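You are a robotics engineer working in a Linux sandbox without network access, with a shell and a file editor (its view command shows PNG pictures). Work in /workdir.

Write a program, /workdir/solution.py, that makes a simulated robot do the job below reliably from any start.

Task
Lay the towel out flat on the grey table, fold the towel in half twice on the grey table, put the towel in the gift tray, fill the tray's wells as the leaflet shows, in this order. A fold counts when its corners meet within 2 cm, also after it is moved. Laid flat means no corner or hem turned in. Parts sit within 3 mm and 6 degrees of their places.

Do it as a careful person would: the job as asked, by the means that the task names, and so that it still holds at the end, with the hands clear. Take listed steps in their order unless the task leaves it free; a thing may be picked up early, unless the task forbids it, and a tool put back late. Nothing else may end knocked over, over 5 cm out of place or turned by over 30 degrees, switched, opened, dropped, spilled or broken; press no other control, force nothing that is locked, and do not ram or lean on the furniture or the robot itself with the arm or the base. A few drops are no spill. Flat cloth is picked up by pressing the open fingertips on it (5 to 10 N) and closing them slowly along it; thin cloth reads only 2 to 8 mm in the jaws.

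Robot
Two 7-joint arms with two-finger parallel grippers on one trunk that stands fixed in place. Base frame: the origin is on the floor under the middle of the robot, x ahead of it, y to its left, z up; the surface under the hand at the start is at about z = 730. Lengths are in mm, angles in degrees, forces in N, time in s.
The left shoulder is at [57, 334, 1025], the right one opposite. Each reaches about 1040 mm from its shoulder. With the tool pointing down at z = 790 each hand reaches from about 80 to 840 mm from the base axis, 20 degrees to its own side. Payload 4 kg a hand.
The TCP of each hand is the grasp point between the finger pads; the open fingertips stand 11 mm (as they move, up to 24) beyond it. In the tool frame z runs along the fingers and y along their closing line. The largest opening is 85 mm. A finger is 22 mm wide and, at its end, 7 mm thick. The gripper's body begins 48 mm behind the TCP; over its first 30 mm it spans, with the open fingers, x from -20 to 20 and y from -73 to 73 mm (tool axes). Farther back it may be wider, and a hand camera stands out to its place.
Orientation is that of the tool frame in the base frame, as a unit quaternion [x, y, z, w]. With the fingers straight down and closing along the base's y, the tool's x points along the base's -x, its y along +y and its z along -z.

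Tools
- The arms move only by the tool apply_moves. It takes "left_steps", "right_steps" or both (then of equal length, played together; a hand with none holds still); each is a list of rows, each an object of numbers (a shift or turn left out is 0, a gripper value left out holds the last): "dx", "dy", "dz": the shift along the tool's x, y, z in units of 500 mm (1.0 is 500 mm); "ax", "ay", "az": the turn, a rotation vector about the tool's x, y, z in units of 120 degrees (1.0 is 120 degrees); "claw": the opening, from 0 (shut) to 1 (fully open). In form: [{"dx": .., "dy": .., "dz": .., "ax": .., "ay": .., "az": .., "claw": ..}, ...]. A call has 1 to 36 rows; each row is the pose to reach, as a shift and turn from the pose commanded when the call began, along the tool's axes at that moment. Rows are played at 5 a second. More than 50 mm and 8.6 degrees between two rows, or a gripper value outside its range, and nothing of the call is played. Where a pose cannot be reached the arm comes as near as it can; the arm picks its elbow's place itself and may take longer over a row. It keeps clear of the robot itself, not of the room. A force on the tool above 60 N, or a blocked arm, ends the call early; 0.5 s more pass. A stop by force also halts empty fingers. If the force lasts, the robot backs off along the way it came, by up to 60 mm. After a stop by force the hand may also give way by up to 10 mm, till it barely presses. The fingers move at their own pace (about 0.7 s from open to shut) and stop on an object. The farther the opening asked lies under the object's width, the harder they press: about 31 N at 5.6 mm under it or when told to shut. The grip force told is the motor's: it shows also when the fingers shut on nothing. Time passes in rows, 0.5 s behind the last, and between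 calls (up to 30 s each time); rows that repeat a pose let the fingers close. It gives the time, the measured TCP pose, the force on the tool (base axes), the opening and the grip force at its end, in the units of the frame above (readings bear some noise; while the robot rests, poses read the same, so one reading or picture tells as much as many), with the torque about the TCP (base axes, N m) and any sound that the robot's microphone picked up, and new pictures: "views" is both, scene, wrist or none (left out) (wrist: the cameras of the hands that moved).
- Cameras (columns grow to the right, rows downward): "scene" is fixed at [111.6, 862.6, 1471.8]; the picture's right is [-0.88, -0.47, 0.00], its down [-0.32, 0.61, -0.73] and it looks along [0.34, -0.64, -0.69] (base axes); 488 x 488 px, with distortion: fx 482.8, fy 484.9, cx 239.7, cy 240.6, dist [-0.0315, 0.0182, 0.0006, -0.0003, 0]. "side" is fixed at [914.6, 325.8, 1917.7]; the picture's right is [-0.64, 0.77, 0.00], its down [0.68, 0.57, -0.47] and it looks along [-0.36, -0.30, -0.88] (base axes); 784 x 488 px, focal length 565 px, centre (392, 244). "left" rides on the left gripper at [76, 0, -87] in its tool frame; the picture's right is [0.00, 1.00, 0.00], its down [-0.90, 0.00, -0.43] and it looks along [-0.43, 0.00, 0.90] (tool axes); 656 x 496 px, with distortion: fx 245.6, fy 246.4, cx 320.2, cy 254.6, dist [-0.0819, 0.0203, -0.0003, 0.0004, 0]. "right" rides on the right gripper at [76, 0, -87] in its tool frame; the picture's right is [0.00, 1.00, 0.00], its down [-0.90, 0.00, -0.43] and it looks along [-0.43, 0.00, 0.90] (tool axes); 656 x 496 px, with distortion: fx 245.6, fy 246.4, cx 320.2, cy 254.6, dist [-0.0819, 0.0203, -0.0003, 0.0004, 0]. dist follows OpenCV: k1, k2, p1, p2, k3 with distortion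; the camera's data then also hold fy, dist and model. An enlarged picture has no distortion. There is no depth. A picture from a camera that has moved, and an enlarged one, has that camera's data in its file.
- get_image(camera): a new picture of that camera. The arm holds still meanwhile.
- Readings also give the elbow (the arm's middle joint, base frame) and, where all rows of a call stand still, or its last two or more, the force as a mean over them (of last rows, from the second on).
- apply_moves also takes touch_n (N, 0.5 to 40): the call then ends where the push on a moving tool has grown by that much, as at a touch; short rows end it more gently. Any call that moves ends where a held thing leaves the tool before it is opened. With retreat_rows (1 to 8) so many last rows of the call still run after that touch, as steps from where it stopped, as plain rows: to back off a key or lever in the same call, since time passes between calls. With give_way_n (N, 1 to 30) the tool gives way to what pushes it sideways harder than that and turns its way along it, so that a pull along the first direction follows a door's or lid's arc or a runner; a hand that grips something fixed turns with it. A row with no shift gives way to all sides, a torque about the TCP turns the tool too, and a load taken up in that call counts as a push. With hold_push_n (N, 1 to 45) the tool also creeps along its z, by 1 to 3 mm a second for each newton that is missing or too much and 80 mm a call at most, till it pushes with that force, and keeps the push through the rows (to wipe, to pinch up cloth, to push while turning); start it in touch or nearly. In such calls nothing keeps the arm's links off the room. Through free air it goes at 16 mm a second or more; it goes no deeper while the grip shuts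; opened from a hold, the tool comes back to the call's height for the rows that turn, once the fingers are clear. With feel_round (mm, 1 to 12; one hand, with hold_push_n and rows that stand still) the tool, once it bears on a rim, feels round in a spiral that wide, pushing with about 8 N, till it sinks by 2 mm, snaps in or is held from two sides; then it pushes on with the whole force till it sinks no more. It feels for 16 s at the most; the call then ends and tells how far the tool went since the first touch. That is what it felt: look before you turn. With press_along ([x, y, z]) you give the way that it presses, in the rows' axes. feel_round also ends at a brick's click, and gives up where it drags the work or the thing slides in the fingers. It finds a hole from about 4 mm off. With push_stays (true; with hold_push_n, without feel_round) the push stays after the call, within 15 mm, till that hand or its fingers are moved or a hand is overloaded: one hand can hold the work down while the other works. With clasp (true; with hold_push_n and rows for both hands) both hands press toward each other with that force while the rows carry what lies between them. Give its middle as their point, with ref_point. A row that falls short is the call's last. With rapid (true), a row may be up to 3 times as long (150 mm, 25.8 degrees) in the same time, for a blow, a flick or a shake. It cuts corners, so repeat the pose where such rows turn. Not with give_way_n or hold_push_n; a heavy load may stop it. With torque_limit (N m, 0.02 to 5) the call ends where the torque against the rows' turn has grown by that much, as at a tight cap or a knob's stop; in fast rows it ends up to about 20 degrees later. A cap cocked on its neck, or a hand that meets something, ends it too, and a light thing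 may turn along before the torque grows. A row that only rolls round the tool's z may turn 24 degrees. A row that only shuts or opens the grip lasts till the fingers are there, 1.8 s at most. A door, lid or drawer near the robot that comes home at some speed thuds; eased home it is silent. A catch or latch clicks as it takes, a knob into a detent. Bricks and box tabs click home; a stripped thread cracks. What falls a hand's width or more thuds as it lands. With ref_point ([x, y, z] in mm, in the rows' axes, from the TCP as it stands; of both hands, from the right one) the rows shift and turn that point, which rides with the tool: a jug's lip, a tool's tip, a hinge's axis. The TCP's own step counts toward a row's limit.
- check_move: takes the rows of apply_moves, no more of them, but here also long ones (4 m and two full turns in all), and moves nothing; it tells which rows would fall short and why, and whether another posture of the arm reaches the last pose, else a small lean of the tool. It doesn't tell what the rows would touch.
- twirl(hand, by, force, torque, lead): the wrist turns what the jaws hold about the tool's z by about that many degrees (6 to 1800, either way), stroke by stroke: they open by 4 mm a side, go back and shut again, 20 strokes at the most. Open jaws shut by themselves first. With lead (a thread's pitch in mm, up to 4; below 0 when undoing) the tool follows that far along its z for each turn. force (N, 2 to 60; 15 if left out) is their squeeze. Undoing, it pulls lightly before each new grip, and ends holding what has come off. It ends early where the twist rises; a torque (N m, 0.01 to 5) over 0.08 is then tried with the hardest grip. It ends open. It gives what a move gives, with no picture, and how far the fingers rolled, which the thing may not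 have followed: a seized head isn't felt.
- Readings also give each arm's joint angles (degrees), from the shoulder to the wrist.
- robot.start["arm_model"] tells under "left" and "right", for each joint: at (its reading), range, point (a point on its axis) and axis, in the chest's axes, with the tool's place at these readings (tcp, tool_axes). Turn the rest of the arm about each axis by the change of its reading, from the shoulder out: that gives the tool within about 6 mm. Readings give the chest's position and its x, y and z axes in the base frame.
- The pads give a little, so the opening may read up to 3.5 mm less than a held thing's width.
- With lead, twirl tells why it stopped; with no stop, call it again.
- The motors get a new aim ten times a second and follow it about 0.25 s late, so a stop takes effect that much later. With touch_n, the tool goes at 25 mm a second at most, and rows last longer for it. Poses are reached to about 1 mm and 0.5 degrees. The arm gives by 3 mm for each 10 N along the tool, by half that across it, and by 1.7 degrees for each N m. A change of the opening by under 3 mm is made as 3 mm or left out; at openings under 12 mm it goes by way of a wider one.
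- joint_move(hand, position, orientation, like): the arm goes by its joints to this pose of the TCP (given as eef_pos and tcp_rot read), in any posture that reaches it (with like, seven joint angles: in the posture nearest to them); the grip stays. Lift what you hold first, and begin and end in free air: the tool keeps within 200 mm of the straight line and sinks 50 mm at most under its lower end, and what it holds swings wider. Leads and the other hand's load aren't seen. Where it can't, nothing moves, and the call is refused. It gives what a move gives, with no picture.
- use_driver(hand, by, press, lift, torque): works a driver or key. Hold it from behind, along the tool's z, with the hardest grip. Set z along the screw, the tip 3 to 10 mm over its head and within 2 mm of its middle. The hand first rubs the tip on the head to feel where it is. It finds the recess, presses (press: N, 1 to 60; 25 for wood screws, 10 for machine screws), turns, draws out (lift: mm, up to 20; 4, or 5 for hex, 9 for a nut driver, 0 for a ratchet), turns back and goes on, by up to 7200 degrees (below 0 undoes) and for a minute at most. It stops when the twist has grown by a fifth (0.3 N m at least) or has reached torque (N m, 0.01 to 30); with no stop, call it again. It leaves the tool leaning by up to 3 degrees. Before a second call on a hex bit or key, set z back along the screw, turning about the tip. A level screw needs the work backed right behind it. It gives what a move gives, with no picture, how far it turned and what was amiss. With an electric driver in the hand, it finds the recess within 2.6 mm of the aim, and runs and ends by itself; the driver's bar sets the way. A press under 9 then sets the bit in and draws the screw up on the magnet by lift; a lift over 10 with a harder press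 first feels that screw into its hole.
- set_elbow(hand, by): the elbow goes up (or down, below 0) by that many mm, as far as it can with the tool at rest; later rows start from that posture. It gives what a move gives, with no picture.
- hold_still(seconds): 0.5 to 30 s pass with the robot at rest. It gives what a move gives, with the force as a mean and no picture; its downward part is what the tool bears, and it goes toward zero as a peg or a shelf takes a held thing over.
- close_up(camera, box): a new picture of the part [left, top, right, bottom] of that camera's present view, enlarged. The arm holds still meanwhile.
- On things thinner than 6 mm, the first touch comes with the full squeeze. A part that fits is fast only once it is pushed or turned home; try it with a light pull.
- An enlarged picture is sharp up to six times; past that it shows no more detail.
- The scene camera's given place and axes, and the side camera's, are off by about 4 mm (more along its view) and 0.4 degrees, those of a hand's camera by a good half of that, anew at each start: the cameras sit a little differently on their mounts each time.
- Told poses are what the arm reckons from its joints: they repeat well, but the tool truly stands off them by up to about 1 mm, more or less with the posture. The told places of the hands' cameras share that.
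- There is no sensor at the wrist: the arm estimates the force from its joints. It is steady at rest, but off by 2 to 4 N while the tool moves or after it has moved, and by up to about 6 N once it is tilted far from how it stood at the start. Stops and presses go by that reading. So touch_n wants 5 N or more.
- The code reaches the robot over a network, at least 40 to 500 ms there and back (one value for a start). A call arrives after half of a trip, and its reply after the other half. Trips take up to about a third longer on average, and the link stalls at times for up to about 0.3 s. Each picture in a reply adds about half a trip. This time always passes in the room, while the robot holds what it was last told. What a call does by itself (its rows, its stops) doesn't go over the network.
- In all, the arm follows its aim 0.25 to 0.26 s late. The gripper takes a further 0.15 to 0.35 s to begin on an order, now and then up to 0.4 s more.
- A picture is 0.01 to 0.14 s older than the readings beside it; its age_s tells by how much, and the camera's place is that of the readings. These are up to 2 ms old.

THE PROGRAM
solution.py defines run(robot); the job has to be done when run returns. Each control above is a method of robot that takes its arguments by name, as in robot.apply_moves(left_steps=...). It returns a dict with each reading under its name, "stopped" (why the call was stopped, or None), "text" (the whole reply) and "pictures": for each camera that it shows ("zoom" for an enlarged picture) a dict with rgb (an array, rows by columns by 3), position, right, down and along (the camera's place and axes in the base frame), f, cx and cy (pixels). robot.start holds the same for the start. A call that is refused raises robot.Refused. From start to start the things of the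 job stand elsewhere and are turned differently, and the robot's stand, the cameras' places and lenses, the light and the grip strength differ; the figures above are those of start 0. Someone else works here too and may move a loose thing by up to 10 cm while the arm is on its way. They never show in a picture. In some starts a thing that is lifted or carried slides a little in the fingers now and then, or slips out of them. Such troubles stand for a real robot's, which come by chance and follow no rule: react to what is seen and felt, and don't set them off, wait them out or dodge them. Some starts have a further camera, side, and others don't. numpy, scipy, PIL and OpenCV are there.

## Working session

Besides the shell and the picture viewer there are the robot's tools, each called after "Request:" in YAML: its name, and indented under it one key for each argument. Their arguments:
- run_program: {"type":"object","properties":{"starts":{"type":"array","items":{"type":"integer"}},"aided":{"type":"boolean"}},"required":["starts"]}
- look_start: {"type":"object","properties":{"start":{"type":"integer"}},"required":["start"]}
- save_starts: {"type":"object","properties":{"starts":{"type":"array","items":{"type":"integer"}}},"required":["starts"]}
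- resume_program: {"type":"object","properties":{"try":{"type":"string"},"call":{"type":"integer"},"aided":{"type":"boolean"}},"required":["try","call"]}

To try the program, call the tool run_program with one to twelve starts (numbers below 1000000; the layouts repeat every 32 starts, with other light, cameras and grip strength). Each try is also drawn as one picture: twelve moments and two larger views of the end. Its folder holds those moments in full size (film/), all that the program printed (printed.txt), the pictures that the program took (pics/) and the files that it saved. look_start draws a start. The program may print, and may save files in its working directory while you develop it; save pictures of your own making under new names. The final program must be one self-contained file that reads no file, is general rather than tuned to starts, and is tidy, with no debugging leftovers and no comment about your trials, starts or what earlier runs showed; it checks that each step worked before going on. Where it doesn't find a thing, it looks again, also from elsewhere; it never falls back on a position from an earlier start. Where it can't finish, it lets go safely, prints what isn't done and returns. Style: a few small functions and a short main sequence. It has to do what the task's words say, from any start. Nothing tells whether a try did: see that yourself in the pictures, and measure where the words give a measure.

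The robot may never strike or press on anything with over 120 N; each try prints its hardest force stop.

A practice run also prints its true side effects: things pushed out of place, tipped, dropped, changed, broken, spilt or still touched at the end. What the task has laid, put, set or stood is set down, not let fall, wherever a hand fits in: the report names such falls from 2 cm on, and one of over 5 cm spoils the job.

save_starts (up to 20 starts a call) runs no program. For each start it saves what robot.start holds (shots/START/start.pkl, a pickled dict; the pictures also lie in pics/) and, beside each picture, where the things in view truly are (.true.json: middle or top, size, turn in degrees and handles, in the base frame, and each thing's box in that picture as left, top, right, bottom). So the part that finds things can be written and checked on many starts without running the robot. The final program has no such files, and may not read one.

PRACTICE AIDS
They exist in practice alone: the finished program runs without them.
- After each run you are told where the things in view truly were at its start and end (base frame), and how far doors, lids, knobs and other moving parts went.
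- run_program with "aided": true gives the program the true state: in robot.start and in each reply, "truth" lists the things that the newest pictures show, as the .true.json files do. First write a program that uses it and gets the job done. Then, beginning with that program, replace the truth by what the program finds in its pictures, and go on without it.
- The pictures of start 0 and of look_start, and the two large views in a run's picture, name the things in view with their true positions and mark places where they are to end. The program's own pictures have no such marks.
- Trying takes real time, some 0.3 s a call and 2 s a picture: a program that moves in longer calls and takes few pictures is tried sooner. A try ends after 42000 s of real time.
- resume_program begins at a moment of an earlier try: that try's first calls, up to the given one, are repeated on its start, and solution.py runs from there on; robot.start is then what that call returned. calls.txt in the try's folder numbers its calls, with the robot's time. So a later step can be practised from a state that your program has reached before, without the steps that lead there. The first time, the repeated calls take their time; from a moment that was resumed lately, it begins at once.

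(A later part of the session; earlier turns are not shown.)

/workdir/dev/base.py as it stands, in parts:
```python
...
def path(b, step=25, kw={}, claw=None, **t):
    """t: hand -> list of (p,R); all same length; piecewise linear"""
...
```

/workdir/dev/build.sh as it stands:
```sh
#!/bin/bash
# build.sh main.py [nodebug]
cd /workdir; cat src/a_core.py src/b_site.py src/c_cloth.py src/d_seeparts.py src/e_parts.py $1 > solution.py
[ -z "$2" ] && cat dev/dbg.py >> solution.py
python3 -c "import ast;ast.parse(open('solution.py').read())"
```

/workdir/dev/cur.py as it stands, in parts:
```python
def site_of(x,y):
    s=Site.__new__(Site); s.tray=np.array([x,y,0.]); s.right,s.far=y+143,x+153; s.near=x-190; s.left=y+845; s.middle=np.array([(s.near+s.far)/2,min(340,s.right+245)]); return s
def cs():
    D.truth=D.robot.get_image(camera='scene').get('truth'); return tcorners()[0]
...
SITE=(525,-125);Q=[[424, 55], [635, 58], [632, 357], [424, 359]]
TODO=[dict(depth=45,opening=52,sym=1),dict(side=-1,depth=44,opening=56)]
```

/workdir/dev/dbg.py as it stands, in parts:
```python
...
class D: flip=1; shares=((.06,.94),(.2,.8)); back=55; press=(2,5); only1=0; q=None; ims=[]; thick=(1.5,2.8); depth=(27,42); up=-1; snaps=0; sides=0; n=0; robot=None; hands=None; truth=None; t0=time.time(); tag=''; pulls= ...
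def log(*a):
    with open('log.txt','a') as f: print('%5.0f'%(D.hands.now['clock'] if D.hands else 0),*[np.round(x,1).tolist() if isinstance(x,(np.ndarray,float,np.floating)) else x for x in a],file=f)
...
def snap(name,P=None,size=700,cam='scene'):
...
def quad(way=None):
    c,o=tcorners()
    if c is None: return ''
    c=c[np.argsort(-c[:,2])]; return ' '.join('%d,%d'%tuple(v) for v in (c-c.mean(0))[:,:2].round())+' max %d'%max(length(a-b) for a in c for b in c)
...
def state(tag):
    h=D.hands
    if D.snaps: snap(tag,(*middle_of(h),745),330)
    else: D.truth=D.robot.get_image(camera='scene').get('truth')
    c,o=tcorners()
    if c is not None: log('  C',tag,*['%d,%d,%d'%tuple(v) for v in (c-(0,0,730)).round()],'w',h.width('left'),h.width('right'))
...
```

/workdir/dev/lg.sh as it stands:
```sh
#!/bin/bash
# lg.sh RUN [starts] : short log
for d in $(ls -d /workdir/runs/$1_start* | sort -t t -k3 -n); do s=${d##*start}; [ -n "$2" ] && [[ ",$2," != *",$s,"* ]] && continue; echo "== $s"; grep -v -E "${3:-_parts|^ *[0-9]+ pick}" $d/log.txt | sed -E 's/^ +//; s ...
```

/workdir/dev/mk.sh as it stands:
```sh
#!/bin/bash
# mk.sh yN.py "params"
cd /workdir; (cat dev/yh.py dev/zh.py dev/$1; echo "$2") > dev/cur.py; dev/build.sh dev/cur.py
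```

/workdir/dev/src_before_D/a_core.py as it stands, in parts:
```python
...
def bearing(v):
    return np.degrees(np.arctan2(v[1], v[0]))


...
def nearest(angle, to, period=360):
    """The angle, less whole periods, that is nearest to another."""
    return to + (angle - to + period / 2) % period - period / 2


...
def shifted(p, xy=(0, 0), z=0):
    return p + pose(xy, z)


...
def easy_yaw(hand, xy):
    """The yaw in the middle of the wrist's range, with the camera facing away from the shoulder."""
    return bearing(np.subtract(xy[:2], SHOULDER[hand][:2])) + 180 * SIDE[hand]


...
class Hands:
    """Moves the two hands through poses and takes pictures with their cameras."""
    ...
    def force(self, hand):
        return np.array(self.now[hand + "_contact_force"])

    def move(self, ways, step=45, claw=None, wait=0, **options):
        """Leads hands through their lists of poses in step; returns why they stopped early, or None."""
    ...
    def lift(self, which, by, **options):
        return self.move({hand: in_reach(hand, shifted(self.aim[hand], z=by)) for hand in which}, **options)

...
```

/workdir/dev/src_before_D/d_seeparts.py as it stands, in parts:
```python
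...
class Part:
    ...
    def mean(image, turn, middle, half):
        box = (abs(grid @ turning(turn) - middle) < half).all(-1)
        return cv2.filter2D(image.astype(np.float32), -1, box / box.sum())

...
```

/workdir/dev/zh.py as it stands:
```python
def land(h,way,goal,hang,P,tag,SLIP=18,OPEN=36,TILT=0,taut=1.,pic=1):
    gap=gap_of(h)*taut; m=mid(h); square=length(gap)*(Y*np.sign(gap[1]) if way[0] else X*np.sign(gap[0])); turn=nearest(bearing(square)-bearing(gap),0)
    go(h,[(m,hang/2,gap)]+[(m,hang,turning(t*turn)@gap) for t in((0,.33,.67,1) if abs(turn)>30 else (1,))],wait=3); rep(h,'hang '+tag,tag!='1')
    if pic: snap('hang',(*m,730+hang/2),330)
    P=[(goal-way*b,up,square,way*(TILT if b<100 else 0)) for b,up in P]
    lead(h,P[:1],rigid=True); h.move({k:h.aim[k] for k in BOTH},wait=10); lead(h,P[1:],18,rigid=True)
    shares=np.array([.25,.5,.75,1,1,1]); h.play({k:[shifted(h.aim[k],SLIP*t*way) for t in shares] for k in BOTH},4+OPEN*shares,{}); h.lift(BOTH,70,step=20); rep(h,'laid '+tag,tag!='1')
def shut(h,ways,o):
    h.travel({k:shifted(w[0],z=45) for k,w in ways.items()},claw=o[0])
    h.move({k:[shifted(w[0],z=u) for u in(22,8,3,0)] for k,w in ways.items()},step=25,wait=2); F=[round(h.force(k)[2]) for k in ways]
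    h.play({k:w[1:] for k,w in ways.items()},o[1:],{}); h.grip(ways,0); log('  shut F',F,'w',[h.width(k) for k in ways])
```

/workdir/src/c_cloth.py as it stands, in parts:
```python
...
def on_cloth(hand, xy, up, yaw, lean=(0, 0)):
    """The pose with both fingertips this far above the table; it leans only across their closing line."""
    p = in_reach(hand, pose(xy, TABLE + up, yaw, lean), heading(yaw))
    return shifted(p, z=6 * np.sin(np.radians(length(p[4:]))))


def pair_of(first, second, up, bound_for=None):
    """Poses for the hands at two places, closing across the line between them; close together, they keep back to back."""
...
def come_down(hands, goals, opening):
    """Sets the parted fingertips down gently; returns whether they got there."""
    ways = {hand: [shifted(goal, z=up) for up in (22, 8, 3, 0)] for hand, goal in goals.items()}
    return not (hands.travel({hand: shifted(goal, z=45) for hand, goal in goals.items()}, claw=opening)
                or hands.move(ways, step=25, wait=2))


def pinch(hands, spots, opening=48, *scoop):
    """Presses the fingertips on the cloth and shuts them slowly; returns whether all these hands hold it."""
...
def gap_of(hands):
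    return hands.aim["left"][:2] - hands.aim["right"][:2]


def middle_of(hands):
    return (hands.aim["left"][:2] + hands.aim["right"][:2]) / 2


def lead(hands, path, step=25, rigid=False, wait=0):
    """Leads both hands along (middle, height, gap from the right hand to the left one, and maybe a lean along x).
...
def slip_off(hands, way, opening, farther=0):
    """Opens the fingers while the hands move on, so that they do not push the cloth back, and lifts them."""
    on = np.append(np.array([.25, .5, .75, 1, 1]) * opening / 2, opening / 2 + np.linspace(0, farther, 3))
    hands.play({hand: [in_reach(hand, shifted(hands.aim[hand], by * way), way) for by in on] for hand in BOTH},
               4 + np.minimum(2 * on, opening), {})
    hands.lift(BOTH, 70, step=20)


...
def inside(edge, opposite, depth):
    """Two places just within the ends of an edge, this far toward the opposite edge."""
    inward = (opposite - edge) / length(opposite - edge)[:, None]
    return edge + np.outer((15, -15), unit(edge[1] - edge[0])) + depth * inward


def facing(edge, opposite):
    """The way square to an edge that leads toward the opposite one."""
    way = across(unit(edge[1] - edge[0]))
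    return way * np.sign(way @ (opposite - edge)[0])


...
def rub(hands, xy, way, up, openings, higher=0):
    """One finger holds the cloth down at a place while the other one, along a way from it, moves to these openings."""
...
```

```bash
cd /workdir; cat src/d_seeparts.py src/e_parts.py
```

```text
# ---------------------------------------------------------------- seeing the parts

THREAD = {"teal": (-.4, 0), "yellow": (.1, -.7), "cream": (0, -.15)}      # tints of red and blue


class Part:
    """A spool, block or soap bar: its middle, the bearing of its first side, and its sides with the upright one last.

    The first side of a part that lies is the one that should be upright.
    """

    def __init__(self, kind, xy, turn, size, threads=(), doubt=0.):
        self.kind, self.name, self.xy, self.turn, self.size = kind, kind, xy, turn, size
        self.threads, self.doubt = list(threads), doubt

    @property
    def stands(self):
        return self.size[2] == SIZE[self.kind][2]


def onto(cam, points, z):
    """Where points appear on a level plane."""
    rays = points - cam["position"]
    return cam["position"][:2] + rays[:, :2] * (z - cam["position"][2]) / rays[:, 2:]


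def fit_block(plan, patch, kind, fallen):
    """The block whose outline best covers a patch; it stands unless it may have fallen."""
    ways = heading(np.arange(0, 360, 7.5))
    ring = plan.places(outline(patch))
    extent, fits = (ring @ ways).max(0), []
    wide, deep, high = SIZE[kind]
    for size in {SIZE[kind], (high, wide, deep), (high, deep, wide)} if kind in fallen else [SIZE[kind]]:
        box = np.array(list(itertools.product((-.5, .5), (-.5, .5), (0, 1)))) * size

        def misfit(v):
            corners = np.column_stack([v[:2] + box[:, :2] @ turning(v[2]).T, TABLE + box[:, 2]])
            return np.append((onto(plan.cam, corners, plan.z) @ ways).max(0) + v[3] - extent, 2 * v[3])

        turn = min(range(0, 180, 6), key=lambda a: abs(misfit(np.array([*ring.mean(0), a, 0]))).sum())
        fit = optimize.least_squares(misfit, [*ring.mean(0), turn, 0], loss="soft_l1", f_scale=.5)
        fits.append(Part(kind, fit.x[:2], fit.x[2], size, doubt=abs(fit.fun).mean() + .2 * (size != SIZE[kind])))
    return min(fits, key=lambda part: part.doubt)


def blocks_in(cam, low, high, fallen):
    """Cedar blocks and soap bars: patches of their colour, with or without the faces that the light has paled."""
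    plan = Plan(cam, low, high, TABLE + 22, 1.5)
    bright, red, blue = tints(plan.rgb)
    glare = morph(bright, cv2.MORPH_TOPHAT, 30) > .2
    colours = {"cedar": ((red > .15) & (blue < 0) & (-blue < 1.3 * red), (red > .1) & (blue < 0) & (-blue < 2 * red),
                         red - blue > .17),
               "soap": ((blue > .12) & (red > .04), (blue > .12) & (red > .04), red + 2 * blue > .18)}
    for kind, (pure, typical, pale) in colours.items():
        for mask in (pure, pure | pale, pure | pale | glare):
            for patch in blobs(morph(morph(mask, cv2.MORPH_CLOSE, 2), cv2.MORPH_OPEN, 2), 1000):
                if typical[patch].mean() > .2 and patch.sum() < 12000 and plan.shows_whole(patch):
                    yield fit_block(plan, patch, kind, fallen)


def thread_of(plan, xy):
    """The colour of a standing spool's thread, if the camera sees past its flange."""
    facing = bearing(plan.cam["position"][:2] - xy)
    points = np.array([[*(xy + 12 * heading(facing + a)), TABLE + z] for a in (-30, 0, 30) for z in range(8, 36, 3)])
    places = onto(plan.cam, points, plan.z)
    places = places[length(places - xy) > 18]
    return [[np.median(plan.at(image, places)) for image in tints(plan.rgb)[1:]]] if len(places) > 5 else []


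def spools_in(cam, low, high):
    """Standing spools, known by the dark bore in their bright flange."""
    plan = Plan(cam, low, high, TABLE + SIZE["spool"][2], 2)
    bright, red, blue = tints(plan.rgb)
    smooth = cv2.GaussianBlur(bright, (0, 0), 1.5)
    ring = cv2.circle(np.zeros((49, 49), np.uint8), (24, 24), 19, 1, 9)
    flange = cv2.erode(np.where(plan.seen, smooth, -1), ring, borderValue=-1)
    depth = (flange - smooth) * (flange > -.25) * (cv2.dilate(abs(red), ring) < .2) * (cv2.dilate(blue, ring) < .15)
    for row, column in np.argwhere((depth > .28) & (depth == cv2.dilate(depth, disc(24)))):
        around = np.s_[max(row - 14, 0):row + 15, max(column - 14, 0):column + 15]
        weight = np.clip(flange[row, column] - depth[row, column] / 2 - smooth[around], 0, depth[row, column] / 4)
        xy = np.average(plan.xy[around].reshape(-1, 2), axis=0, weights=weight.ravel())
        unevenness = cv2.dilate(smooth, ring)[row, column] - flange[row, column]
        yield Part("spool", xy, 0, SIZE["spool"], thread_of(plan, xy), 4 * unevenness / depth[row, column])


def lying_spools_in(cam, low, high, name, others):
    """The spool of this colour if it lies: thread with an edge on either side, between two pale flanges."""
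    plan = Plan(cam, low, high, TABLE + 20)
    maps = bright, red, blue = tints(plan.rgb)
    thread = {"teal": red < -.12, "yellow": blue < -.7, "cream": (abs(red) < .2) & (abs(blue + .22) < .25)}[name]
    thread &= np.all([plan.seen] + [length(plan.xy - part.xy) > 22 for part in others], axis=0)
    slopes, pale = np.stack(np.gradient(maps, axis=(2, 1)), -1), bright + np.minimum(blue, 0)
    grid, matches = np.dstack(np.meshgrid(np.arange(-30, 31), np.arange(-30, 31))), []

    def mean(image, turn, middle, half):
        box = (abs(grid @ turning(turn) - middle) < half).all(-1)
        return cv2.filter2D(image.astype(np.float32), -1, box / box.sum())

    for turn in range(0, 180, 6):
        on, off = (np.tanh(12 * np.linalg.norm(slopes @ way, axis=0)) for way in turning(turn).T)
        sides, ends = (morph(np.maximum(edge, 0), cv2.MORPH_DILATE, 2) for edge in (off - on, on - off))
        match = mean(thread, turn, (0, 0), (16, 10))
        for s in (1, -1):
            flange = mean(pale, turn, (21 * s, 0), (1.5, 11)) - mean(pale, turn, (13 * s, 0), (3, 10))
            match *= mean(sides, turn, (0, 13 * s), (16, 1)) * mean(ends, turn, (23 * s, 0), (1, 12))
            match *= np.clip(.5 + 2 * flange, 0, 1)
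        matches.append((match.max(), turn, plan.xy.reshape(-1, 2)[match.argmax()]))
    match, turn, xy = max(matches, key=lambda found: found[0])
    D.spool = match
    if match > .1:
        yield Part("spool", xy, turn, SIZE["spool"][::-1], [THREAD[name]], 2.5 - 2 * match)


def merged(parts):
    """The best of the sightings at each place, with all the thread colours seen there."""
    kept = []
    for part in sorted((p for p in parts if p.doubt < 2.5), key=lambda p: p.doubt):
        twin = next((p for p in kept if length(p.xy - part.xy) < 22), None)
        if twin:
            twin.threads += part.threads
        else:
            kept.append(part)
    return kept


def parts_in(cam, low, high, fallen):
    """The parts that a picture shows in a rectangle, the surest first; only those named as fallen may lie."""
    parts = merged([*spools_in(cam, low, high), *blocks_in(cam, low, high, fallen)])
    return merged(parts + [p for name in SPOOLS if name in fallen for p in lying_spools_in(cam, low, high, name, parts)])


def named(parts, wanted):
    """No more of the surest parts than are wanted; the spools get the names that suit their threads best."""
    names = [name for name in wanted if name in SPOOLS]
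    spools = [p for p in parts if p.kind == "spool"][:len(names)]
    known = [p for p in spools if p.threads]
    order = min(itertools.permutations(names, len(known)),
                key=lambda order: sum(length(np.mean(p.threads, 0) - THREAD[n]) ** 2 for p, n in zip(known, order)))
    for part, name in zip(known, order):
        part.name = name
    return spools + sum(([p for p in parts if p.kind == kind][:wanted.count(kind)] for kind in ("cedar", "soap")), [])


# ---------------------------------------------------------------- handling the parts

HOLD = 17                    # how much of a part's top the fingers take for a well


def is_loose(site, part):
    """Whether a part is on the free table, not in the tray, on the leaflet or past an edge."""
    x, y = part.xy
    return x > site.near and site.right < y < site.left and (x < site.far or y > site.right + 340)


def survey(hands, site, wanted, fallen=()):
    """The loose parts on the table, looked for from more places till the wanted ones are there."""
    seen = []
    for y in site.right + np.array([470, 160, 340]):
        for x in site.near + np.array([160, 440]):
            low, high = np.array([x - 185, y - 200]), np.array([x + 185, min(site.left + 15, y + 260)])
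            cam = hands.look("left" if y > -150 else "right", low, high, 400)
            seen = merged(seen + [part for part in parts_in(cam, low, high, fallen) if is_loose(site, part)])
        parts = named(seen, wanted)
        if sorted(part.name for part in parts) == sorted(wanted) and max(part.doubt for part in parts) < 1.5:
            break
    return parts


def grip_pose(hand, part, others):
    """The grip from above that keeps the fingers farthest from other parts."""
    easy = easy_yaw(hand, part.xy)
    if part.kind == "spool" and part.stands:
        yaws = easy + np.arange(-90, 90, 15)
    else:
        turns = (0, 90) if part.size[0] == part.size[1] else (90 * (part.size[0] < part.size[1]),)
        yaws = [nearest(part.turn + turn, easy, 180) for turn in turns]

    def placed(yaw):
        return in_reach(hand, pose(part.xy, TABLE + max(7, part.size[2] - 28), yaw), heading(yaw))

    def merit(yaw):
        fingers = [part.xy + side * 28 * heading(yaw + 90) for side in (1, -1)]
        room = min([60] + [length(other.xy - f) - max(other.size[:2]) / 2 for other in others for f in fingers])
        return min(room, 30) - abs(yaw - easy) / 20 - length(placed(yaw)[4:]) / 2

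    return placed(max(yaws, key=merit))


def look_again(hands, hand, part, above):
    """Looks at a part from a pose above it and follows it if it has moved; returns whether it is there."""
    for _ in range(4):
        hands.travel({hand: above(part)}, claw=85)
        low, high = part.xy - 70, part.xy + 70
        seen = parts_in(hands.zoom(hand, low, high, TABLE + 25), low, high, () if part.stands else [part.name])
        seen = min((p for p in seen if p.kind == part.kind), key=lambda p: length(p.xy - part.xy), default=None)
        if seen is None or length(seen.xy - part.xy) > 30:
            return False
        moved = length(seen.xy - part.xy)
        part.xy, part.turn, part.size = seen.xy, seen.turn, seen.size
        if moved < 12:
            return True
    return False


def grasp(hands, hand, goal, width):
    """Comes down over a part and grips it; returns whether the fingers hold something that wide."""
    hands.move({hand: [shifted(goal, z=55), shifted(goal, z=36)]}, claw=width + 22)
    if not hands.move({hand: goal}, step=12):
        hands.grip([hand], width - 8)
        if abs(hands.width(hand) - width + 1) < 4:
            return True
    let_go(hands, [hand], width + 22)
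    return False


def clearance(part, others, goal):
    """How high a part has to be lifted on its straight way to a place."""
    way = np.linspace(part.xy, goal, 40)
    return 55 if any(length(way - other.xy).min() < 42 + max(other.size[:2]) / 1.5 for other in others) else 10


def carry(hands, hand, part, others, xy, turn=None):
    """Stands a part somewhere else on the table."""
    if not look_again(hands, hand, part, lambda p: shifted(grip_pose(hand, p, others), z=90)):
        return False
    grip, width = grip_pose(hand, part, others), min(part.size[:2])
    if not grasp(hands, hand, grip, width):
        return False
    yaw = grip[3] + bearing(xy - SHOULDER[hand][:2]) - bearing(part.xy - SHOULDER[hand][:2])
    if turn is not None and not (part.kind == "spool" and part.stands):
        yaw = nearest(grip[3] + turn - part.turn, easy_yaw(hand, xy), 180)
    goal, up = pose(xy, grip[2], yaw, turning(yaw - grip[3]) @ grip[4:]), clearance(part, others, xy)
    stopped = hands.move({hand: [shifted(grip, z=10), shifted(grip, z=up), shifted(goal, z=up), shifted(goal, z=6),
                                 shifted(goal, z=.5)]}, step=30, wait=1)
    let_go(hands, [hand], width + 20)
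    part.xy, part.turn = xy, part.turn + yaw - grip[3]
    return not stopped


def stand_up(hands, part):
    """Grips a part that lies along y with the left hand leaning far over, and swings it upright."""
    if not look_again(hands, "left", part, lambda p: in_reach("left", pose(p.xy, TABLE + 120, 90))) or part.stands:
        return
    yaw, width = nearest(part.turn, 90, 180), part.size[1]
    if abs(yaw - 90) > 35:
        return
    grip = pose(part.xy - 5 * heading(yaw), TABLE + part.size[2] / 2, yaw, -58 * heading(yaw))
    upright = pose(part.xy, TABLE + SIZE[part.kind][2] / 2 - 6, yaw, 32 * heading(yaw))
    hands.travel({"left": shifted(grip, z=70)})
    if grasp(hands, "left", grip, width):
        if not hands.move({"left": [shifted(grip, z=22), shifted(upright, z=14)]}, wait=1):
            hands.move({"left": shifted(upright, z=-8)}, step=2, touch_n=5)
        hands.grip(["left"], width + 24)
        hands.lift(["left"], 90, step=25)


def in_the_way(site, xy):
    return xy[1] < site.right + 560 and xy[0] < site.far + 70


def stand_aside(hands, site, part, parts):
    """Carries a part to the roomiest place nearby that the towel does not need."""
    others = [p for p in parts if p is not part]
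    places = map(np.array, itertools.product(np.arange(site.near + 50, site.near + 560, 15),
                                             np.arange(site.right + 380, site.left - 45, 15)))
    places = [xy for xy in places if not in_the_way(site, xy - 20) and 290 < length(xy - SHOULDER["left"][:2]) < 700]
    xy = max(places, key=lambda xy: min([80] + [length(xy - p.xy) for p in others]) - length(xy - part.xy) / 30)
    return carry(hands, "left", part, others, xy)


def clear_room(hands, site):
    """Stands the parts aside that are where the towel is to lie."""
    parts, fallen = survey(hands, site, NAMES), set()
    for _ in range(12):
        part = next((p for p in parts if in_the_way(site, p.xy)), None)
        if part is None:
            return
        if not stand_aside(hands, site, part, parts):
            fallen.add(part.name)
            parts = survey(hands, site, NAMES, fallen)
    raise Failed("no room could be made for the towel")


# ---------------------------------------------------------------- filling the wells

def well_in_view(hands, site, k):
    """Where the right hand's camera sees a well, and how clearly."""
    xy = site.well(k)
    cam = hands.zoom("right", xy - 45, xy + 45, RIM)
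    tray, contrast = fit_wells(cam, site.tray, [k])
    return xy + tray[:2] - site.tray[:2], contrast


def measure_well(hands, site, k):
    """Fixes the tray's place by a well, seen from straight above with the hand turned both ways."""
    views = []
    for yaw in (-90, -270):
        hands.travel({"right": in_reach("right", pose(site.well(k), RIM + 75, yaw))}, claw=85)
        views.append(well_in_view(hands, site, k))
    (first, second), contrasts = zip(*views)
    site.tray[:2] += (first + second) / 2 - site.well(k)
    return min(contrasts) > .3 and length(first - second) < 12


def take_centred(hands, part, lean):
    """Grips a part's top with the right hand, first crosswise so that it stands in the middle of the fingers."""
    if not (look_again(hands, "right", part, lambda p: in_reach("right", pose(p.xy, TABLE + 120, -180))) and part.stands):
        return False
    turn = 0 if part.kind == "spool" else part.turn + 90 * (part.size[0] < part.size[1])
    yaw, height = nearest(turn, -180, 180 if part.kind == "soap" else 90), TABLE + part.size[2] - HOLD
    if not grasp(hands, "right", pose(part.xy, height, yaw + 90), max(part.size[:2])):
        return False
    hands.grip(["right"], 85)
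    hands.move({"right": pose(part.xy, height, yaw, lean)})
    hands.grip(["right"], min(part.size[:2]) - 8)
    return abs(hands.width("right") - min(part.size[:2]) + 1) < 4


def insert(hands, site, k, seat):
    """Carries the held part low over the tray and pushes it into a well; returns whether it went in."""
    start, over, width = hands.aim["right"], shifted(seat, z=RIM - WELL_FLOOR), hands.width("right")
    edge = pose((start[0], min(start[1], site.right + 45)), start[2] + 8, *seat[3:4], seat[4:])
    beside = shifted(over, turning(site.tray[2]) @ (-15, 55), 8)
    if hands.move({"right": [shifted(start, z=8), edge, shifted(edge, z=30), beside]}, step=25):
        return False
    if length(well_in_view(hands, site, k)[0] - seat[:2]) > 7:
        return False
    if hands.move({"right": [shifted(over, (0, 45), 8), shifted(over, z=8), shifted(over, z=4)]}, step=15, wait=1):
        return False
    hands.move({"right": shifted(seat, z=-3)}, step=3, touch_n=5)
    for tries_left in (2, 1, 0):
        if abs(hands.width("right") - width) > 3:
            return False
        if hands.measured("right", -180)[2] < seat[2] + 7:
            return True
        if tries_left:
            hands.move({"right": hands.aim["right"]}, wait=1, hold_push_n=8, feel_round=3)
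    return False


def put_back(hands, site, part):
    """Stands a part that the right hand still holds where it was taken."""
    if hands.width("right") > min(part.size[:2]) - 5:
        here, home = hands.aim["right"], pose(part.xy, TABLE + part.size[2] - HOLD, hands.aim["right"][3], hands.aim["right"][4:])
        hands.move({"right": [shifted(here, z=home[2] + 62 - here[2]), shifted(home, z=62), shifted(home, z=12)]}, step=30)
        hands.move({"right": shifted(home, z=-1)}, step=4, touch_n=5)
    let_go(hands, ["right"], min(part.size[:2]) + 20)


def fallen_in_tray(hands, site, k):
    """The part meant for a well if it has fallen into or onto the tray, seen last from right above it."""
    part, middle, kind = None, site.tray[:2], "spool" if NAMES[k] in SPOOLS else NAMES[k]
    for height in (400, 330):
        low, high = middle - 200, middle + 200
        parts = [p for p in parts_in(hands.look("right", low, high, height), low, high, [NAMES[k]])
                 if p.kind == kind and (abs(site.from_tray(p.xy)) < TRAY / 2 + 10).all()
                 and all(length(p.xy - site.well(j)) > 18 for j in range(k))]
        if not parts:
            break
        part, middle = parts[0], parts[0].xy
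    return part


def fish_out(hands, site, part):
    """Takes a part out of the tray, with the fingers clear of the walls, and sets it down at the relay."""
    inside = site.from_tray(part.xy)
    on_strip, round_top = inside[1] < WELL_ROW + 25, part.kind == "spool" and part.stands

    def merit(way):
        fingers = inside + np.outer((1, -1), (way[1] / 2 + 16) * heading(way[0] + 90 - site.tray[2]))
        room = abs(fingers[:, 1] - WELL_ROW).min() - 25 if on_strip else ((135, 111) - abs(fingers - BED)).min() - 5
        return min(room, 0) - way[1] / 9

    turn = site.tray[2] if round_top else part.turn
    yaw, width = max((turn, part.size[1]), (turn + 90, part.size[0]), key=merit)
    yaw = nearest(yaw, easy_yaw("right", part.xy), 180)
    grip = in_reach("right", pose(part.xy, RIM + 5 if on_strip else TRAY_FLOOR + 14, yaw), heading(yaw))
    hands.travel({"right": shifted(grip, z=55), **hands.out_of_way("right", site.relay()[1])}, claw=width + 20)
    hands.move({"right": grip}, step=5, touch_n=6)
    hands.grip(["right"], 18)
    if hands.width("right") > 22:
        high, down = RIM + 60 - grip[2], pose(site.relay(), grip[2], yaw, grip[4:])
        if not hands.move({"right": [shifted(grip, z=high), shifted(down, z=high), shifted(down, z=10)]}, step=25):
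            hands.move({"right": shifted(down, z=TABLE + 2 - grip[2])}, step=3, touch_n=5)
    let_go(hands, ["right"], width + 20)


def to_relay(hands, site, name, parts):
    """Brings a part of this name to the relay, upright; returns it, or None where the table needs a new look."""
    relay = site.relay()
    part = min((p for p in parts if p.name == name), key=lambda p: length(p.xy - relay), default=None)
    crowding = [p for p in parts if p is not part and length(p.xy - relay) < 85]
    if part is None or not all(stand_aside(hands, site, p, parts) for p in crowding):
        return None
    turn = site.tray[2] if part.stands else 90
    if length(part.xy - relay) > 25 or not part.stands and abs(nearest(turn - part.turn, 0, 180)) > 25:
        hand = "left" if length(part.xy - SHOULDER["left"][:2]) < 700 or part.xy[1] > 0 else "right"
        if not carry(hands, hand, part, [p for p in parts if p is not part], relay, turn):
            return None
    return part if part.stands else stand_up(hands, part)


def fill_well(hands, site, k, part):
    if not measure_well(hands, site, k):
        return False
    yaw = site.tray[2] - 180
    seat = in_reach("right", pose(site.well(k), WELL_FLOOR + part.size[2] - HOLD, yaw), heading(yaw))
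    if take_centred(hands, part, seat[4:]) and insert(hands, site, k, seat):
        let_go(hands, ["right"], min(part.size) + 10)
        return True
    put_back(hands, site, part)
    return False


def fill_wells(hands, site):
    parts = survey(hands, site, NAMES)
    for k, name in enumerate(NAMES):
        for _ in range(10):
            part = to_relay(hands, site, name, parts)
            if part and fill_well(hands, site, k, part):
                parts.remove(part)
                break
            if part:
                site.measure_tray(hands, k)
            fallen = fallen_in_tray(hands, site, k)
            if fallen:
                fish_out(hands, site, fallen)
            parts = survey(hands, site, NAMES[k:], [name])
        else:
            raise Failed(f"well {k + 1} ({name}) and those after it are still empty")
```

```bash
cd /workdir; ls dev; ls *.md notes* 2>/dev/null; grep -l "laid 2" runs/*/log.txt | tr '\n' ' '
```

```text
base.py
build.sh
cn.py
cn2.py
cn3.py
cn_034.pkl
cn_049.pkl
cur.py
dbg.py
e1.py
e2.py
e3.py
e4.py
e5.py
fl.py
hm.pkl
hm.py
hm2.py
hm3.py
kin.py
lg.sh
m.jpg
m.png
m1.jpg
m1.png
m2.png
mk.sh
mksol.sh
mkt.sh
mont.py
rc.py
rows.py
s1.py
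s2.py
se.py
sh.sh
shear.py
sol.py
src_before_B
src_before_C
src_before_D
summ.py
summ.txt
summ2.py
t1.py
t2.py
t3.py
t4.py
t5.py
t6.py
t7.py
t8.py
t9.py
tm.py
v1.py
v2.py
v2m.py
w1.py
x1.py
x10.py
x11.py
x12.py
x13.py
x14.py
x15.py
x16.py
x17.py
x2.py
x3.py
x4.py
x5.py
x6.py
x7.py
x8.py
x9.py
xh.py
y1.py
y10.py
y2.py
y3.py
y4.py
y5.py
y6.py
y7.py
y8.py
y9.py
yh.py
z1.py
z10.py
z11.py
z12.py
z13.py
z14.py
z2.py
z3.py
z4.py
z5.py
z6.py
z7.py
z8.py
z8b.py
z9.py
zh.py
zp.py
runs/053_start6/log.txt runs/073_start6/log.txt runs/076_start6/log.txt runs/085_start6/log.txt runs/086_start6/log.txt runs/087_start6/log.txt runs/088_start6/log.txt 
```

```bash
cd /workdir; dev/lg.sh 118 "" "_parts|hem |stretch|survey|trail|to edge|draw_in|open 0.[3-9][0-9] *$|open 0.[12][0-9] *$|untwist" | awk '/views/{v=1} /^==/{v=0} v||/^==|site|END|STOP|SHORT/' | cut -c1-170
```

```text
== 33
8 site [478.0,-374.0,0.0] 1.56 285.0 631.0 -231.0 469.0
237 views #119 [294,400,299,409] open 1.00 
250 pinch l(596,17) w 2.5 r(327,12) w 2.8
266 drawn True 2.5 2.8
283 views #132 [212,299,209,298] open 0.49 -4,-1 3,1 skew [4.3,-1.8] true -1.0
298 pinch l(574,-121) w 2.8 r(393,-119) w 8.0
303 C over 379,131,4 384,132,1 383,91,14 380,90,20 w 2.8 5.5
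308 C off 379,131,4 384,132,1 386,115,20 380,125,18 w 48.0 48.5
334 C swept 379,130,4 383,131,1 382,120,14 380,130,12 w 74.0 4.5
344 way [-0.0,-1.0]
344 C crimp 379,131,3 384,132,1 381,119,14 380,131,9 w 40.5 4.5
354 views #160 [211,147,206,149] open 0.25 0,-9 -1,3 -2,3 3,4 max 18 over [[-2.0,9.0],[-2.0,10.5]]
362 tray [476.3,-374.9,-0.1] match 1.56 contrast 1.00
365 s22 0.26 [211,146,211,150] blunt 1 open 0.25 0,-9 -1,3 -2,3 3,4 max 18
381 pinch l(395,38) w 6.8 r(576,42) w 7.5
394 drawn True 6.8 7.2
410 tray [476.4,-374.8,-0.1] match 1.16 contrast 1.00
413 s23 0.26 [213,140,206,147] blunt 4 open 0.26 1,-5 2,10 -4,-1 0,-4 max 16
413 in tray True [[149.4,199.7],[117.9,102.0]]
413 C tray 360,-304,8 364,-307,6 365,-308,16 366,-293,14 w 85.2 85.2
416 END real 879
== 34
8 site [526.0,-130.0,0.0] 1.56 333.0 679.0 13.0 725.0
236 views #120 [211,301,209,304] open 0.51 -4,5 5,-7 skew [6.8,7.0] true 6.0
250 pinch l(620,98) w 9.3 r(439,96) w 10.8
254 C over 427,352,4 430,347,2 499,176,1 428,306,29 w 9.3 10.5
258 C off 427,352,3 430,347,2 510,190,1 426,347,16 w 47.7 48.0
281 C swept 425,353,4 429,347,2 518,213,9 423,347,14 w 74.4 3.9
290 way [-0.0,-1.0]
290 C crimp 426,351,5 430,346,2 520,212,10 423,346,9 w 40.5 3.9
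300 views #148 [214,148,213,153] open 0.27 70,-102 -27,32 -24,37 -20,32 max 167 over [[5.0,1.5],[3.5,4.0]]
306 tray [525.1,-124.9,0.1] match 1.57 contrast 1.00
309 s18 0.27 [212,150,216,155] blunt 4 open 0.27 70,-102 -27,32 -24,37 -20,32 max 167
323 pinch l(620,266) w 7.2 r(436,257) w 8.4
335 drawn True 6.9 7.5
350 tray [525.1,-124.6,0.1] match 1.20 contrast 1.00
352 s19 0.24 [214,129,200,135] blunt 8 open 0.24 80,-72 -26,26 -29,25 -25,21 max 146
352 in tray True [[137.4,200.3],[110.1,96.9]]
352 C tray 410,-62,11 414,-66,7 519,-159,21 413,-61,16 w 84.9 84.9
354 END real 775
== 35
8 site [576.0,-274.0,0.0] 1.48 387.0 729.0 -131.0 567.0
157 END real 132
== 36
8 site [480.0,-324.0,0.0] 1.44 281.0 633.0 -181.0 519.0
215 views #108 [209,298,207,301] open 0.49 2,2 1,-10 skew [5.6,5.2] true 6.0
230 pinch l(571,-73) w 7.3 r(392,-73) w 3.2
234 C over 385,182,3 383,179,2 381,141,14 383,142,44 w 5.1 3.2
238 C off 385,182,2 383,179,1 382,156,23 384,186,5 w 48.1 48.3
261 C swept 385,182,2 383,179,1 382,172,16 384,185,3 w 74.5 4.3
270 way [-0.0,-1.0]
270 C crimp 385,182,2 383,179,1 381,171,11 384,185,3 w 39.7 4.3
279 views #136 [210,148,206,154] open 0.26 -2,-8 1,6 2,3 0,0 max 16 over [[-1.0,8.5],[-0.5,10.0]]
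286 tray [477.0,-321.9,0.0] match 1.22 contrast 0.99
288 s16 0.26 [209,147,209,154] blunt 6 open 0.26 -2,-8 1,6 2,3 0,0 max 16
302 pinch l(386,87) w 8.1 r(566,89) w 6.8
314 drawn True 7.6 5.9
329 tray [476.9,-322.2,-0.0] match 1.10 contrast 0.99
331 s17 0.24 [205,141,230,132] blunt 6 open 0.24 -2,-8 -1,0 3,8 -1,0 max 19
331 in tray True [[137.5,202.2],[111.0,87.0]]
331 C tray 372,-248,8 372,-247,7 371,-256,16 376,-239,8 w 84.8 85.3
333 END real 779
== 40
8 site [422.0,-426.0,0.0] 1.55 237.0 575.0 -283.0 421.0
264 views #126 [206,297,209,305] open 0.51 0,-12 -4,12 skew [8.9,7.7] true 12.0
279 pinch l(334,-170) w 9.3 r(510,-165) w 10.4
284 C over 389,-87,1 324,42,28 321,87,4 325,76,1 w 8.7 10.4
287 C off 401,-73,1 321,82,10 321,87,4 325,77,1 w 47.6 47.6
312 C swept 425,-45,7 319,83,8 321,88,4 324,77,1 w 4.3 73.9
321 way [-0.0,-1.0]
321 C crimp 425,-46,7 319,81,8 321,85,3 324,75,1 w 4.3 40.3
330 views #154 [206,148,209,155] open 0.27 -28,32 78,-95 -26,36 -23,26 max 167 over [[18.0,1.0],[12.5,0.0]]
338 tray [419.5,-423.6,0.2] match 1.56 contrast 1.00
342 s19 0.27 [209,147,210,155] blunt 6 open 0.27 -28,32 78,-95 -26,36 -23,26 max 167
356 pinch l(327,-16) w 6.7 r(507,-7) w 5.2
368 drawn True 4.1 5.2
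384 tray [419.7,-423.7,0.1] match 1.20 contrast 1.00
386 s20 0.25 [208,142,201,139] blunt 14 open 0.24 -36,12 73,-53 -23,22 -13,18 max 126
386 in tray True [[138.7,205.9],[113.1,85.0]]
386 C tray 420,-417,11 311,-352,12 324,-342,8 334,-346,6 w 85.3 85.3
388 END real 850
== 41
8 site [382.0,-426.0,0.0] 1.50 185.0 535.0 -283.0 421.0
173 STOP row 3 (right hand): the held thing left the tool at [346.2,174.7,842.9] [284.5,-203.8,843.3]
221 SHORT l [488,62,733,-90,0,0] at [453,77,758,-90] r [488,-138,733,-270,0,0] at [468,-151,746,-270] row 25 (row 25: joint 7 at its end (1 is at the shoulder); short by 
427 END real 1011
== 43
8 site [426.0,-26.0,0.0] 1.41 237.0 579.0 117.0 825.0
299 views #146 [294,405,294,413] open 1.00 
312 pinch l(546,334) w 2.4 r(280,341) w 2.4
327 drawn True 2.4 2.4
342 views #159 [207,300,204,300] open 0.50 -2,-3 -13,18 skew [-10.2,-12.3] true -10.5
357 pinch l(515,205) w 2.8 r(338,207) w 5.6
362 C over 341,415,36 328,420,12 329,459,3 341,441,2 w 2.8 4.0
366 C off 330,491,1 330,463,21 335,484,2 345,464,2 w 48.0 48.0
391 C swept 326,495,1 324,478,18 333,482,2 344,462,2 w 74.4 3.2
399 way [-0.0,-1.0]
399 C crimp 326,493,1 324,472,20 334,482,2 344,462,2 w 40.0 3.2
409 views #187 [208,155,216,156] open 0.28 -8,-5 2,5 12,-15 -6,16 max 35 over [[-1.0,12.5],[-1.5,16.5]]
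423 END real 905
== 44
8 site [380.0,-474.0,0.0] 1.47 185.0 533.0 -331.0 371.0
286 views #131 [208,295,203,300] open 0.50 -5,48 -3,-4 skew [2.3,3.6] true -26.0
301 pinch l(293,-194) w 4.4 r(471,-196) w 4.8
306 C over 291,55,1 307,6,2 286,16,16 289,17,12 w 4.4 4.8
310 C off 291,55,1 308,7,3 289,61,10 293,54,14 w 49.0 48.3
335 C swept 289,56,1 310,9,2 283,61,8 288,58,8 w 4.8 74.1
344 way [-0.0,-1.0]
344 C crimp 289,60,1 311,12,2 284,68,8 288,62,8 w 4.8 39.1
354 views #159 [210,146,202,148] open 0.26 -5,12 -9,18 18,-38 -4,10 max 62 over [[0.5,5.5],[-1.0,5.5]]
361 tray [374.2,-474.9,-0.2] match 1.41 contrast 1.00
365 s23 0.26 [211,147,204,149] blunt 1 open 0.26 -5,12 -9,18 18,-38 -4,10 max 62
380 pinch l(303,-21) w 6.5 r(481,-6) w 7.1
392 drawn True 6.1 6.1
407 tray [373.9,-474.7,-0.2] match 1.10 contrast 1.00
409 s24 0.24 [206,131,197,165] blunt 11 open 0.23 -6,-6 -1,8 -6,-20 12,19 max 42
409 in tray True [[139.4,201.4],[110.8,84.9]]
409 C tray 281,-379,6 263,-418,6 268,-390,14 263,-404,19 w 85.3 85.3
412 END real 846
== 45
8 site [476.0,-78.0,0.0] 1.49 285.0 629.0 65.0 771.0
244 views #132 [298,414,297,415] open 1.00 
255 pinch l(595,305) w 2.3 r(325,313) w 2.3
270 drawn True 2.3 2.3
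285 views #145 [209,301,207,305] open 0.52 -1,-5 0,7 skew [-7.3,-7.7] true -6.0
299 pinch l(570,154) w 4.6 r(391,152) w 3.4
304 C over 378,368,20 379,370,14 382,410,2 381,403,3 w 4.6 3.4
308 C off 384,446,8 383,418,21 385,427,1 383,420,3 w 48.3 47.9
330 C swept 384,445,7 384,425,17 385,425,1 383,418,2 w 74.5 4.6
338 way [-0.0,-1.0]
338 C crimp 384,439,12 383,421,18 385,424,1 383,417,3 w 39.9 4.6
348 views #173 [209,142,208,165] open 0.27 -1,-4 0,14 -1,-8 1,-1 max 23 over [[0.5,14.0],[0.5,15.0]]
355 tray [474.2,-73.0,-0.2] match 1.56 contrast 1.00
357 s24 0.28 [211,143,209,165] blunt 1 open 0.27 -1,-4 0,14 -1,-8 1,-1 max 23
371 pinch l(565,328) w 7.6 r(385,333) lean 12 w 4.2
383 drawn True 4.2 4.2
398 tray [474.2,-73.1,-0.2] match 1.17 contrast 1.00
400 s25 0.25 [209,128,208,156] blunt 10 open 0.25 -9,-13 2,8 6,10 1,-6 max 31
400 in tray True [[144.4,215.1],[120.8,102.8]]
400 C tray 385,16,18 374,-5,22 389,18,7 384,2,7 w 85.1 85.1
402 END real 872
== 49
9 site [432.0,-622.0,0.0] 1.51 239.0 585.0 -479.0 219.0
251 SHORT l [284,-236,771,179,0,0] at [287,-225,844,179] r [552,-240,771,-181,0,0] at [552,-240,840,-181] arm can: row 13 (row 13: the arm would meet the other arm; short
254 SHORT l [287,-225,914,179,0,0] at [287,-226,854,179] r [552,-240,910,-181,0,0] at [552,-240,864,-181] he arm can: row 1 (row 1: the arm would meet the other arm; shor
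256 END real 552
== 55
9 site [422.0,-522.0,0.0] 1.46 237.0 575.0 -379.0 317.0
724 views #317 [209,300,208,297] open 0.50 1,3 2,-7 skew [-2.3,0.0] true 5.0
739 pinch l(335,10) w 4.0 r(513,13) w 4.3
744 C over 324,-197,18 325,-198,12 327,-241,1 325,-236,2 w 3.6 4.0
749 C off 324,-241,22 326,-220,24 328,-245,1 326,-242,2 w 48.8 47.5
774 C swept 322,-245,14 323,-229,17 327,-243,1 325,-240,2 w 2.6 73.9
783 way [0.0,1.0]
783 C crimp 322,-248,12 322,-228,17 327,-244,1 325,-242,2 w 2.6 39.6
793 views #345 [211,144,207,152] open 0.27 -2,12 -2,-8 1,-2 3,-4 max 23 over [[16.0,-1.0],[13.0,-1.5]]
800 tray [421.6,-523.0,0.0] match 1.50 contrast 1.00
815 tray [421.5,-476.6,-0.0] match 1.46 contrast 1.00
819 s46 0.27 [212,144,209,152] blunt 6 open 0.27 -2,12 -2,-8 1,-2 3,-4 max 23
834 pinch l(331,-151) w 5.9 r(511,-155) w 6.9
848 drawn True 4.0 6.3
864 tray [421.7,-476.4,-0.0] match 1.12 contrast 1.00
880 tray [421.7,-517.4,0.3] match 1.13 contrast 1.00
882 s47 0.28 [199,140,213,158] blunt 8 open 0.26 -9,26 1,-3 11,-21 -2,-3 max 53
882 in tray True [[157.6,212.5],[116.7,88.1]]
882 C tray 320,-554,18 310,-525,22 330,-572,6 317,-554,6 w 85.1 85.1
885 END real 1862
== 57
9 site [476.0,-376.0,0.0] 1.55 291.0 629.0 -233.0 473.0
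639 STOP row 2 (right hand): the held thing left the tool at [459.5,169.6,1103.7] [460.2,-145.1,1103.8]
885 END real 1684
```

```bash
cd /workdir; for r in 053 073 076 085 086 087 088; do echo "== $r"; grep -E " L |shut|pinch" runs/${r}_start6/log.txt | cut -c1-130 | sed -E 's/  +/ /g'; done
```

```text
== 053
 355 L hang2 2,-18,-3 -6,3,-1 1,6,-8 3,10,12 max 31 w 4.9 3.2
 370 L laid 2,-6,4 -4,-7,0 -2,-5,-2 4,18,-2 max 25 w 36.4 35.6
== 073
 346 shut F [5, 8] w [2.9, 10.1]
 353 L hang 2 35,-49,20 -30,-51,-31 -31,68,-31 26,33,42 max 143 w 2.9 10.1
 373 L laid 2 50,-22,0 -30,-68,0 -92,7,0 71,84,0 max 182 w 39.6 39.6
== 076
 349 L hang 2 2,-16,-4 -6,2,0 0,5,-6 4,9,12 max 29 w 8.5 3.6
 364 L laid 2 2,-2,-5 -4,2,-1 0,8,1 4,-8,6 max 17 w 64.4 64.4
== 085
 374 L hang -7,-17,-3 -1,3,0 5,3,-8 2,11,11 max 32 w 4.3 2.9
 380 L hang 2 -5,-13,-2 -2,2,0 7,2,-7 0,10,10 max 26 w 4.3 2.9
 395 L laid 2 -1,-6,3 -3,-6,0 1,-8,-2 2,20,-2 max 27 w 40.3 40.0
== 086
 375 L hang 0,-18,9 2,-6,9 -4,9,-21 3,16,3 max 40 w 8.5 3.2
 381 L hang 2 -2,-16,7 -2,-6,6 1,6,-16 4,16,4 max 31 w 8.5 3.2
 396 L laid 2 8,0,5 -12,13,-1 8,-18,-1 -4,6,-4 max 36 w 40.0 40.0
== 087
 374 L hang 7,-11,1 -3,-1,0 -1,0,-6 -3,11,4 max 25 w 3.2 4.3
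 380 L hang 2 10,-11,2 -4,0,0 1,-2,-4 -6,13,2 max 28 w 3.2 4.3
 395 L laid 2 11,-7,3 -7,5,1 -1,-6,-2 -2,7,-2 max 21 w 40.3 40.3
== 088
 374 L hang 7,-23,2 -3,3,2 2,5,-5 -5,14,2 max 38 w 4.0 4.3
 379 L hang 2 3,-22,1 -3,3,3 4,6,-6 -4,13,1 max 35 w 4.0 4.3
 397 L laid 2 1,-4,4 -2,-5,0 1,-3,-2 1,13,-2 max 18 w 40.0 40.3
```

```bash
cd /workdir; cat > dev/s3.py <<'E'
def drag(h,xy,by,up,opening=20):
    yaw=nearest(bearing(by),easy_yaw('left',xy),180); p=on_cloth('left',np.array(xy,float),up,yaw)
    come_down(h,{'left':p},opening); F=h.force('left')[2]
    h.move({'left':shifted(p,by)},step=3,wait=1); h.lift(['left'],30,step=15); state('drag up %.1f F %.1f by %d'%(up,F,by[1]))
def run(robot):
    h=Hands(robot); site=site_of(*SITE); D.folding=1; D.ims=[]; state('0')
    for t in TODO: drag(h,*t)
E
dev/mk.sh s3.py "SITE=(525,-125);TODO=[((450,85),-8*Y,4),((450,85),-8*Y,3),((450,85),-8*Y,2),((450,330),8*Y,3),((450,330),8*Y,1),((450,330),8*Y,-1)]"
```

```text
(no output)
```

Request:
resume_program:
  try: "118_start34"
  call: 120
  aided: true

```text
start 34: the program ran to its end; ended at 278 s after 31 calls; force stops 0; side effects: none; picture: runs/122_start34/film.png
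truly, at the start (base frame, mm): towel middle [548.0, 311.0, 758.0], its own corners [[507.0, 412.0, 740.0], [512.0, 295.0, 731.0], [506.0, 214.0, 732.0], [636.0, 366.0, 735.0]], 18% lying open; grey table top [665.0, 205.0, 730.0], turned -90.0 degrees; gift tray top [525.0, -99.0, 735.0], turned -90.0 degrees; cedar block middle [736.0, 401.0, 752.0], turned -174.0 degrees; cedar block middle [609.0, 543.0, 752.0], turned 125.0 degrees; soap bar middle [431.0, 669.0, 752.0], turned -126.0 degrees; teal mending spool middle [667.0, 510.0, 753.0], turned 28.0 degrees; yellow mending spool middle [651.0, 598.0, 753.0], turned 160.0 degrees; cream mending spool middle [449.0, 567.0, 753.0], turned 78.0 degrees; gift tray middle [525.0, -125.0, 745.0], turned -90.0 degrees
truly, at the end (base frame, mm): towel middle [521.0, 212.0, 732.0], its own corners [[420.0, 364.0, 734.0], [423.0, 358.0, 732.0], [424.0, 61.0, 731.0], [419.0, 68.0, 734.0]], 51% lying open; grey table top [665.0, 205.0, 730.0], turned -90.0 degrees; gift tray top [525.0, -99.0, 735.0], turned -90.0 degrees; cedar block middle [385.0, 605.0, 752.0], turned -141.0 degrees; cedar block middle [624.0, 680.0, 752.0], turned 135.0 degrees; soap bar middle [431.0, 669.0, 752.0], turned -126.0 degrees; teal mending spool middle [564.0, 620.0, 753.0], turned 40.0 degrees; yellow mending spool middle [651.0, 598.0, 753.0], turned 160.0 degrees; cream mending spool middle [475.0, 605.0, 753.0], turned 81.0 degrees; hand wheel middle [400.0, -410.0, 761.0], turned 90.0 degrees; thumb nut middle [400.0, -480.0, 736.0], turned -90.0 degrees; stretcher middle [580.0, -382.0, 747.0], turned 0.0 degrees; thumb nut middle [400.0, -540.0, 736.0], turned -90.0 degrees; gift tray middle [525.0, -125.0, 745.0], turned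 -90.0 degrees; loom beam middle [574.0, -440.0, 743.0], turned -90.0 degrees; heddle block middle [400.0, -600.0, 762.0], turned -90.0 degrees
```

```bash
cd /workdir; cat $(ls -d runs/*_start* | tail -1)/log.txt
```

```text
  236   C 0 423,357,4 427,352,3 431,55,1 426,62,3 w 85.2 85.2
  247   C drag up 4.0 F 2.3 by -8 423,357,4 427,352,3 431,55,1 426,62,3 w 20.1 20.1
  253   C drag up 3.0 F 1.8 by -8 423,357,4 427,352,3 431,54,1 426,61,3 w 20.1 20.1
  259   C drag up 2.0 F 0.4 by -8 418,349,4 423,344,3 432,47,1 426,54,4 w 20.1 20.1
  266   C drag up 3.0 F 2.5 by 8 419,351,4 422,345,3 431,47,1 426,54,4 w 20.1 20.1
  272   C drag up 1.0 F 3.1 by 8 419,358,4 422,352,2 427,55,1 422,62,4 w 20.1 20.1
  278   C drag up -1.0 F 9.3 by 8 420,364,4 423,358,2 424,61,1 419,68,4 w 20.1 20.1
  278 END real 53
```

```bash
cd /workdir; cat > dev/s4.py <<'E'
def fold2(h,site,side=1,depth=47,opening=60,hang=300,short=3,path=((330,285),(300,262),(250,235),(170,185),(100,135),(50,92))):
    q=np.array(Q,float); edge,goal=q[np.array([[0,1],[3,2]])][::side]; way=facing(edge,goal)
    if not pinch(h,pair_of(*inside(edge,goal,depth),-1,goal.mean(0)),opening,way,2.8): return
    state('pinched'); m,gap=middle_of(h),gap_of(h); far=inside(goal,edge,0).mean(0)
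    # lower edge ends where it lay; flat hold would be 293-depth from it
    flat=far-way*(293-depth)
    lead(h,[(m+way*40,110,gap),(m+way*150,215,gap),(flat+way*(path[0][0]-20),hang,gap)],30,rigid=True,wait=8); state('hang'); snap('hang',(*middle_of(h),880),450)
    lead(h,[(flat+way*(b-20),up,gap) for b,up in path],18,rigid=True,wait=2); state('landed'); snap('landed',(*far,730),450)
    c=cs(); low=c[np.argsort(c[:,2])[:2]]; shift=(low[:,:2].mean(0)-goal[0])@way; log('  shift',shift); goal=goal+shift*way
    t=inside(goal,edge,depth+short).mean(0); start=middle_of(h); start=np.array([t[0],start[1]]); 
    arc=[(t-way*b,up,gap) for b,up in ((120,98),(85,85),(50,62),(25,42),(8,26),(0,12))]
    lead(h,arc,20,rigid=True,wait=2); state('over')
    slip_off(h,way,44,24); state('off')
    for xy in inside(goal,edge,55)[::-1]: rub(h,xy,way,3.5,range(4,75,5),1.5)
    state('swept'); rub(h,inside(goal,edge,49)[0],way,1,(40,35,30,25,25,25,30,35,40)); state('crimp'); log(quad()); snap('end',(*goal[0],735),250)
def run(robot):
    h=Hands(robot); site=site_of(*SITE); D.folding=1; D.ims=[]; state('0'); fold2(h,site,**P)
E
dev/mk.sh s4.py "SITE=(525,-125);Q=[[431, 55], [638, 58], [632, 357], [423, 357]];P=dict(side=1)"
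```

```text
(no output)
```

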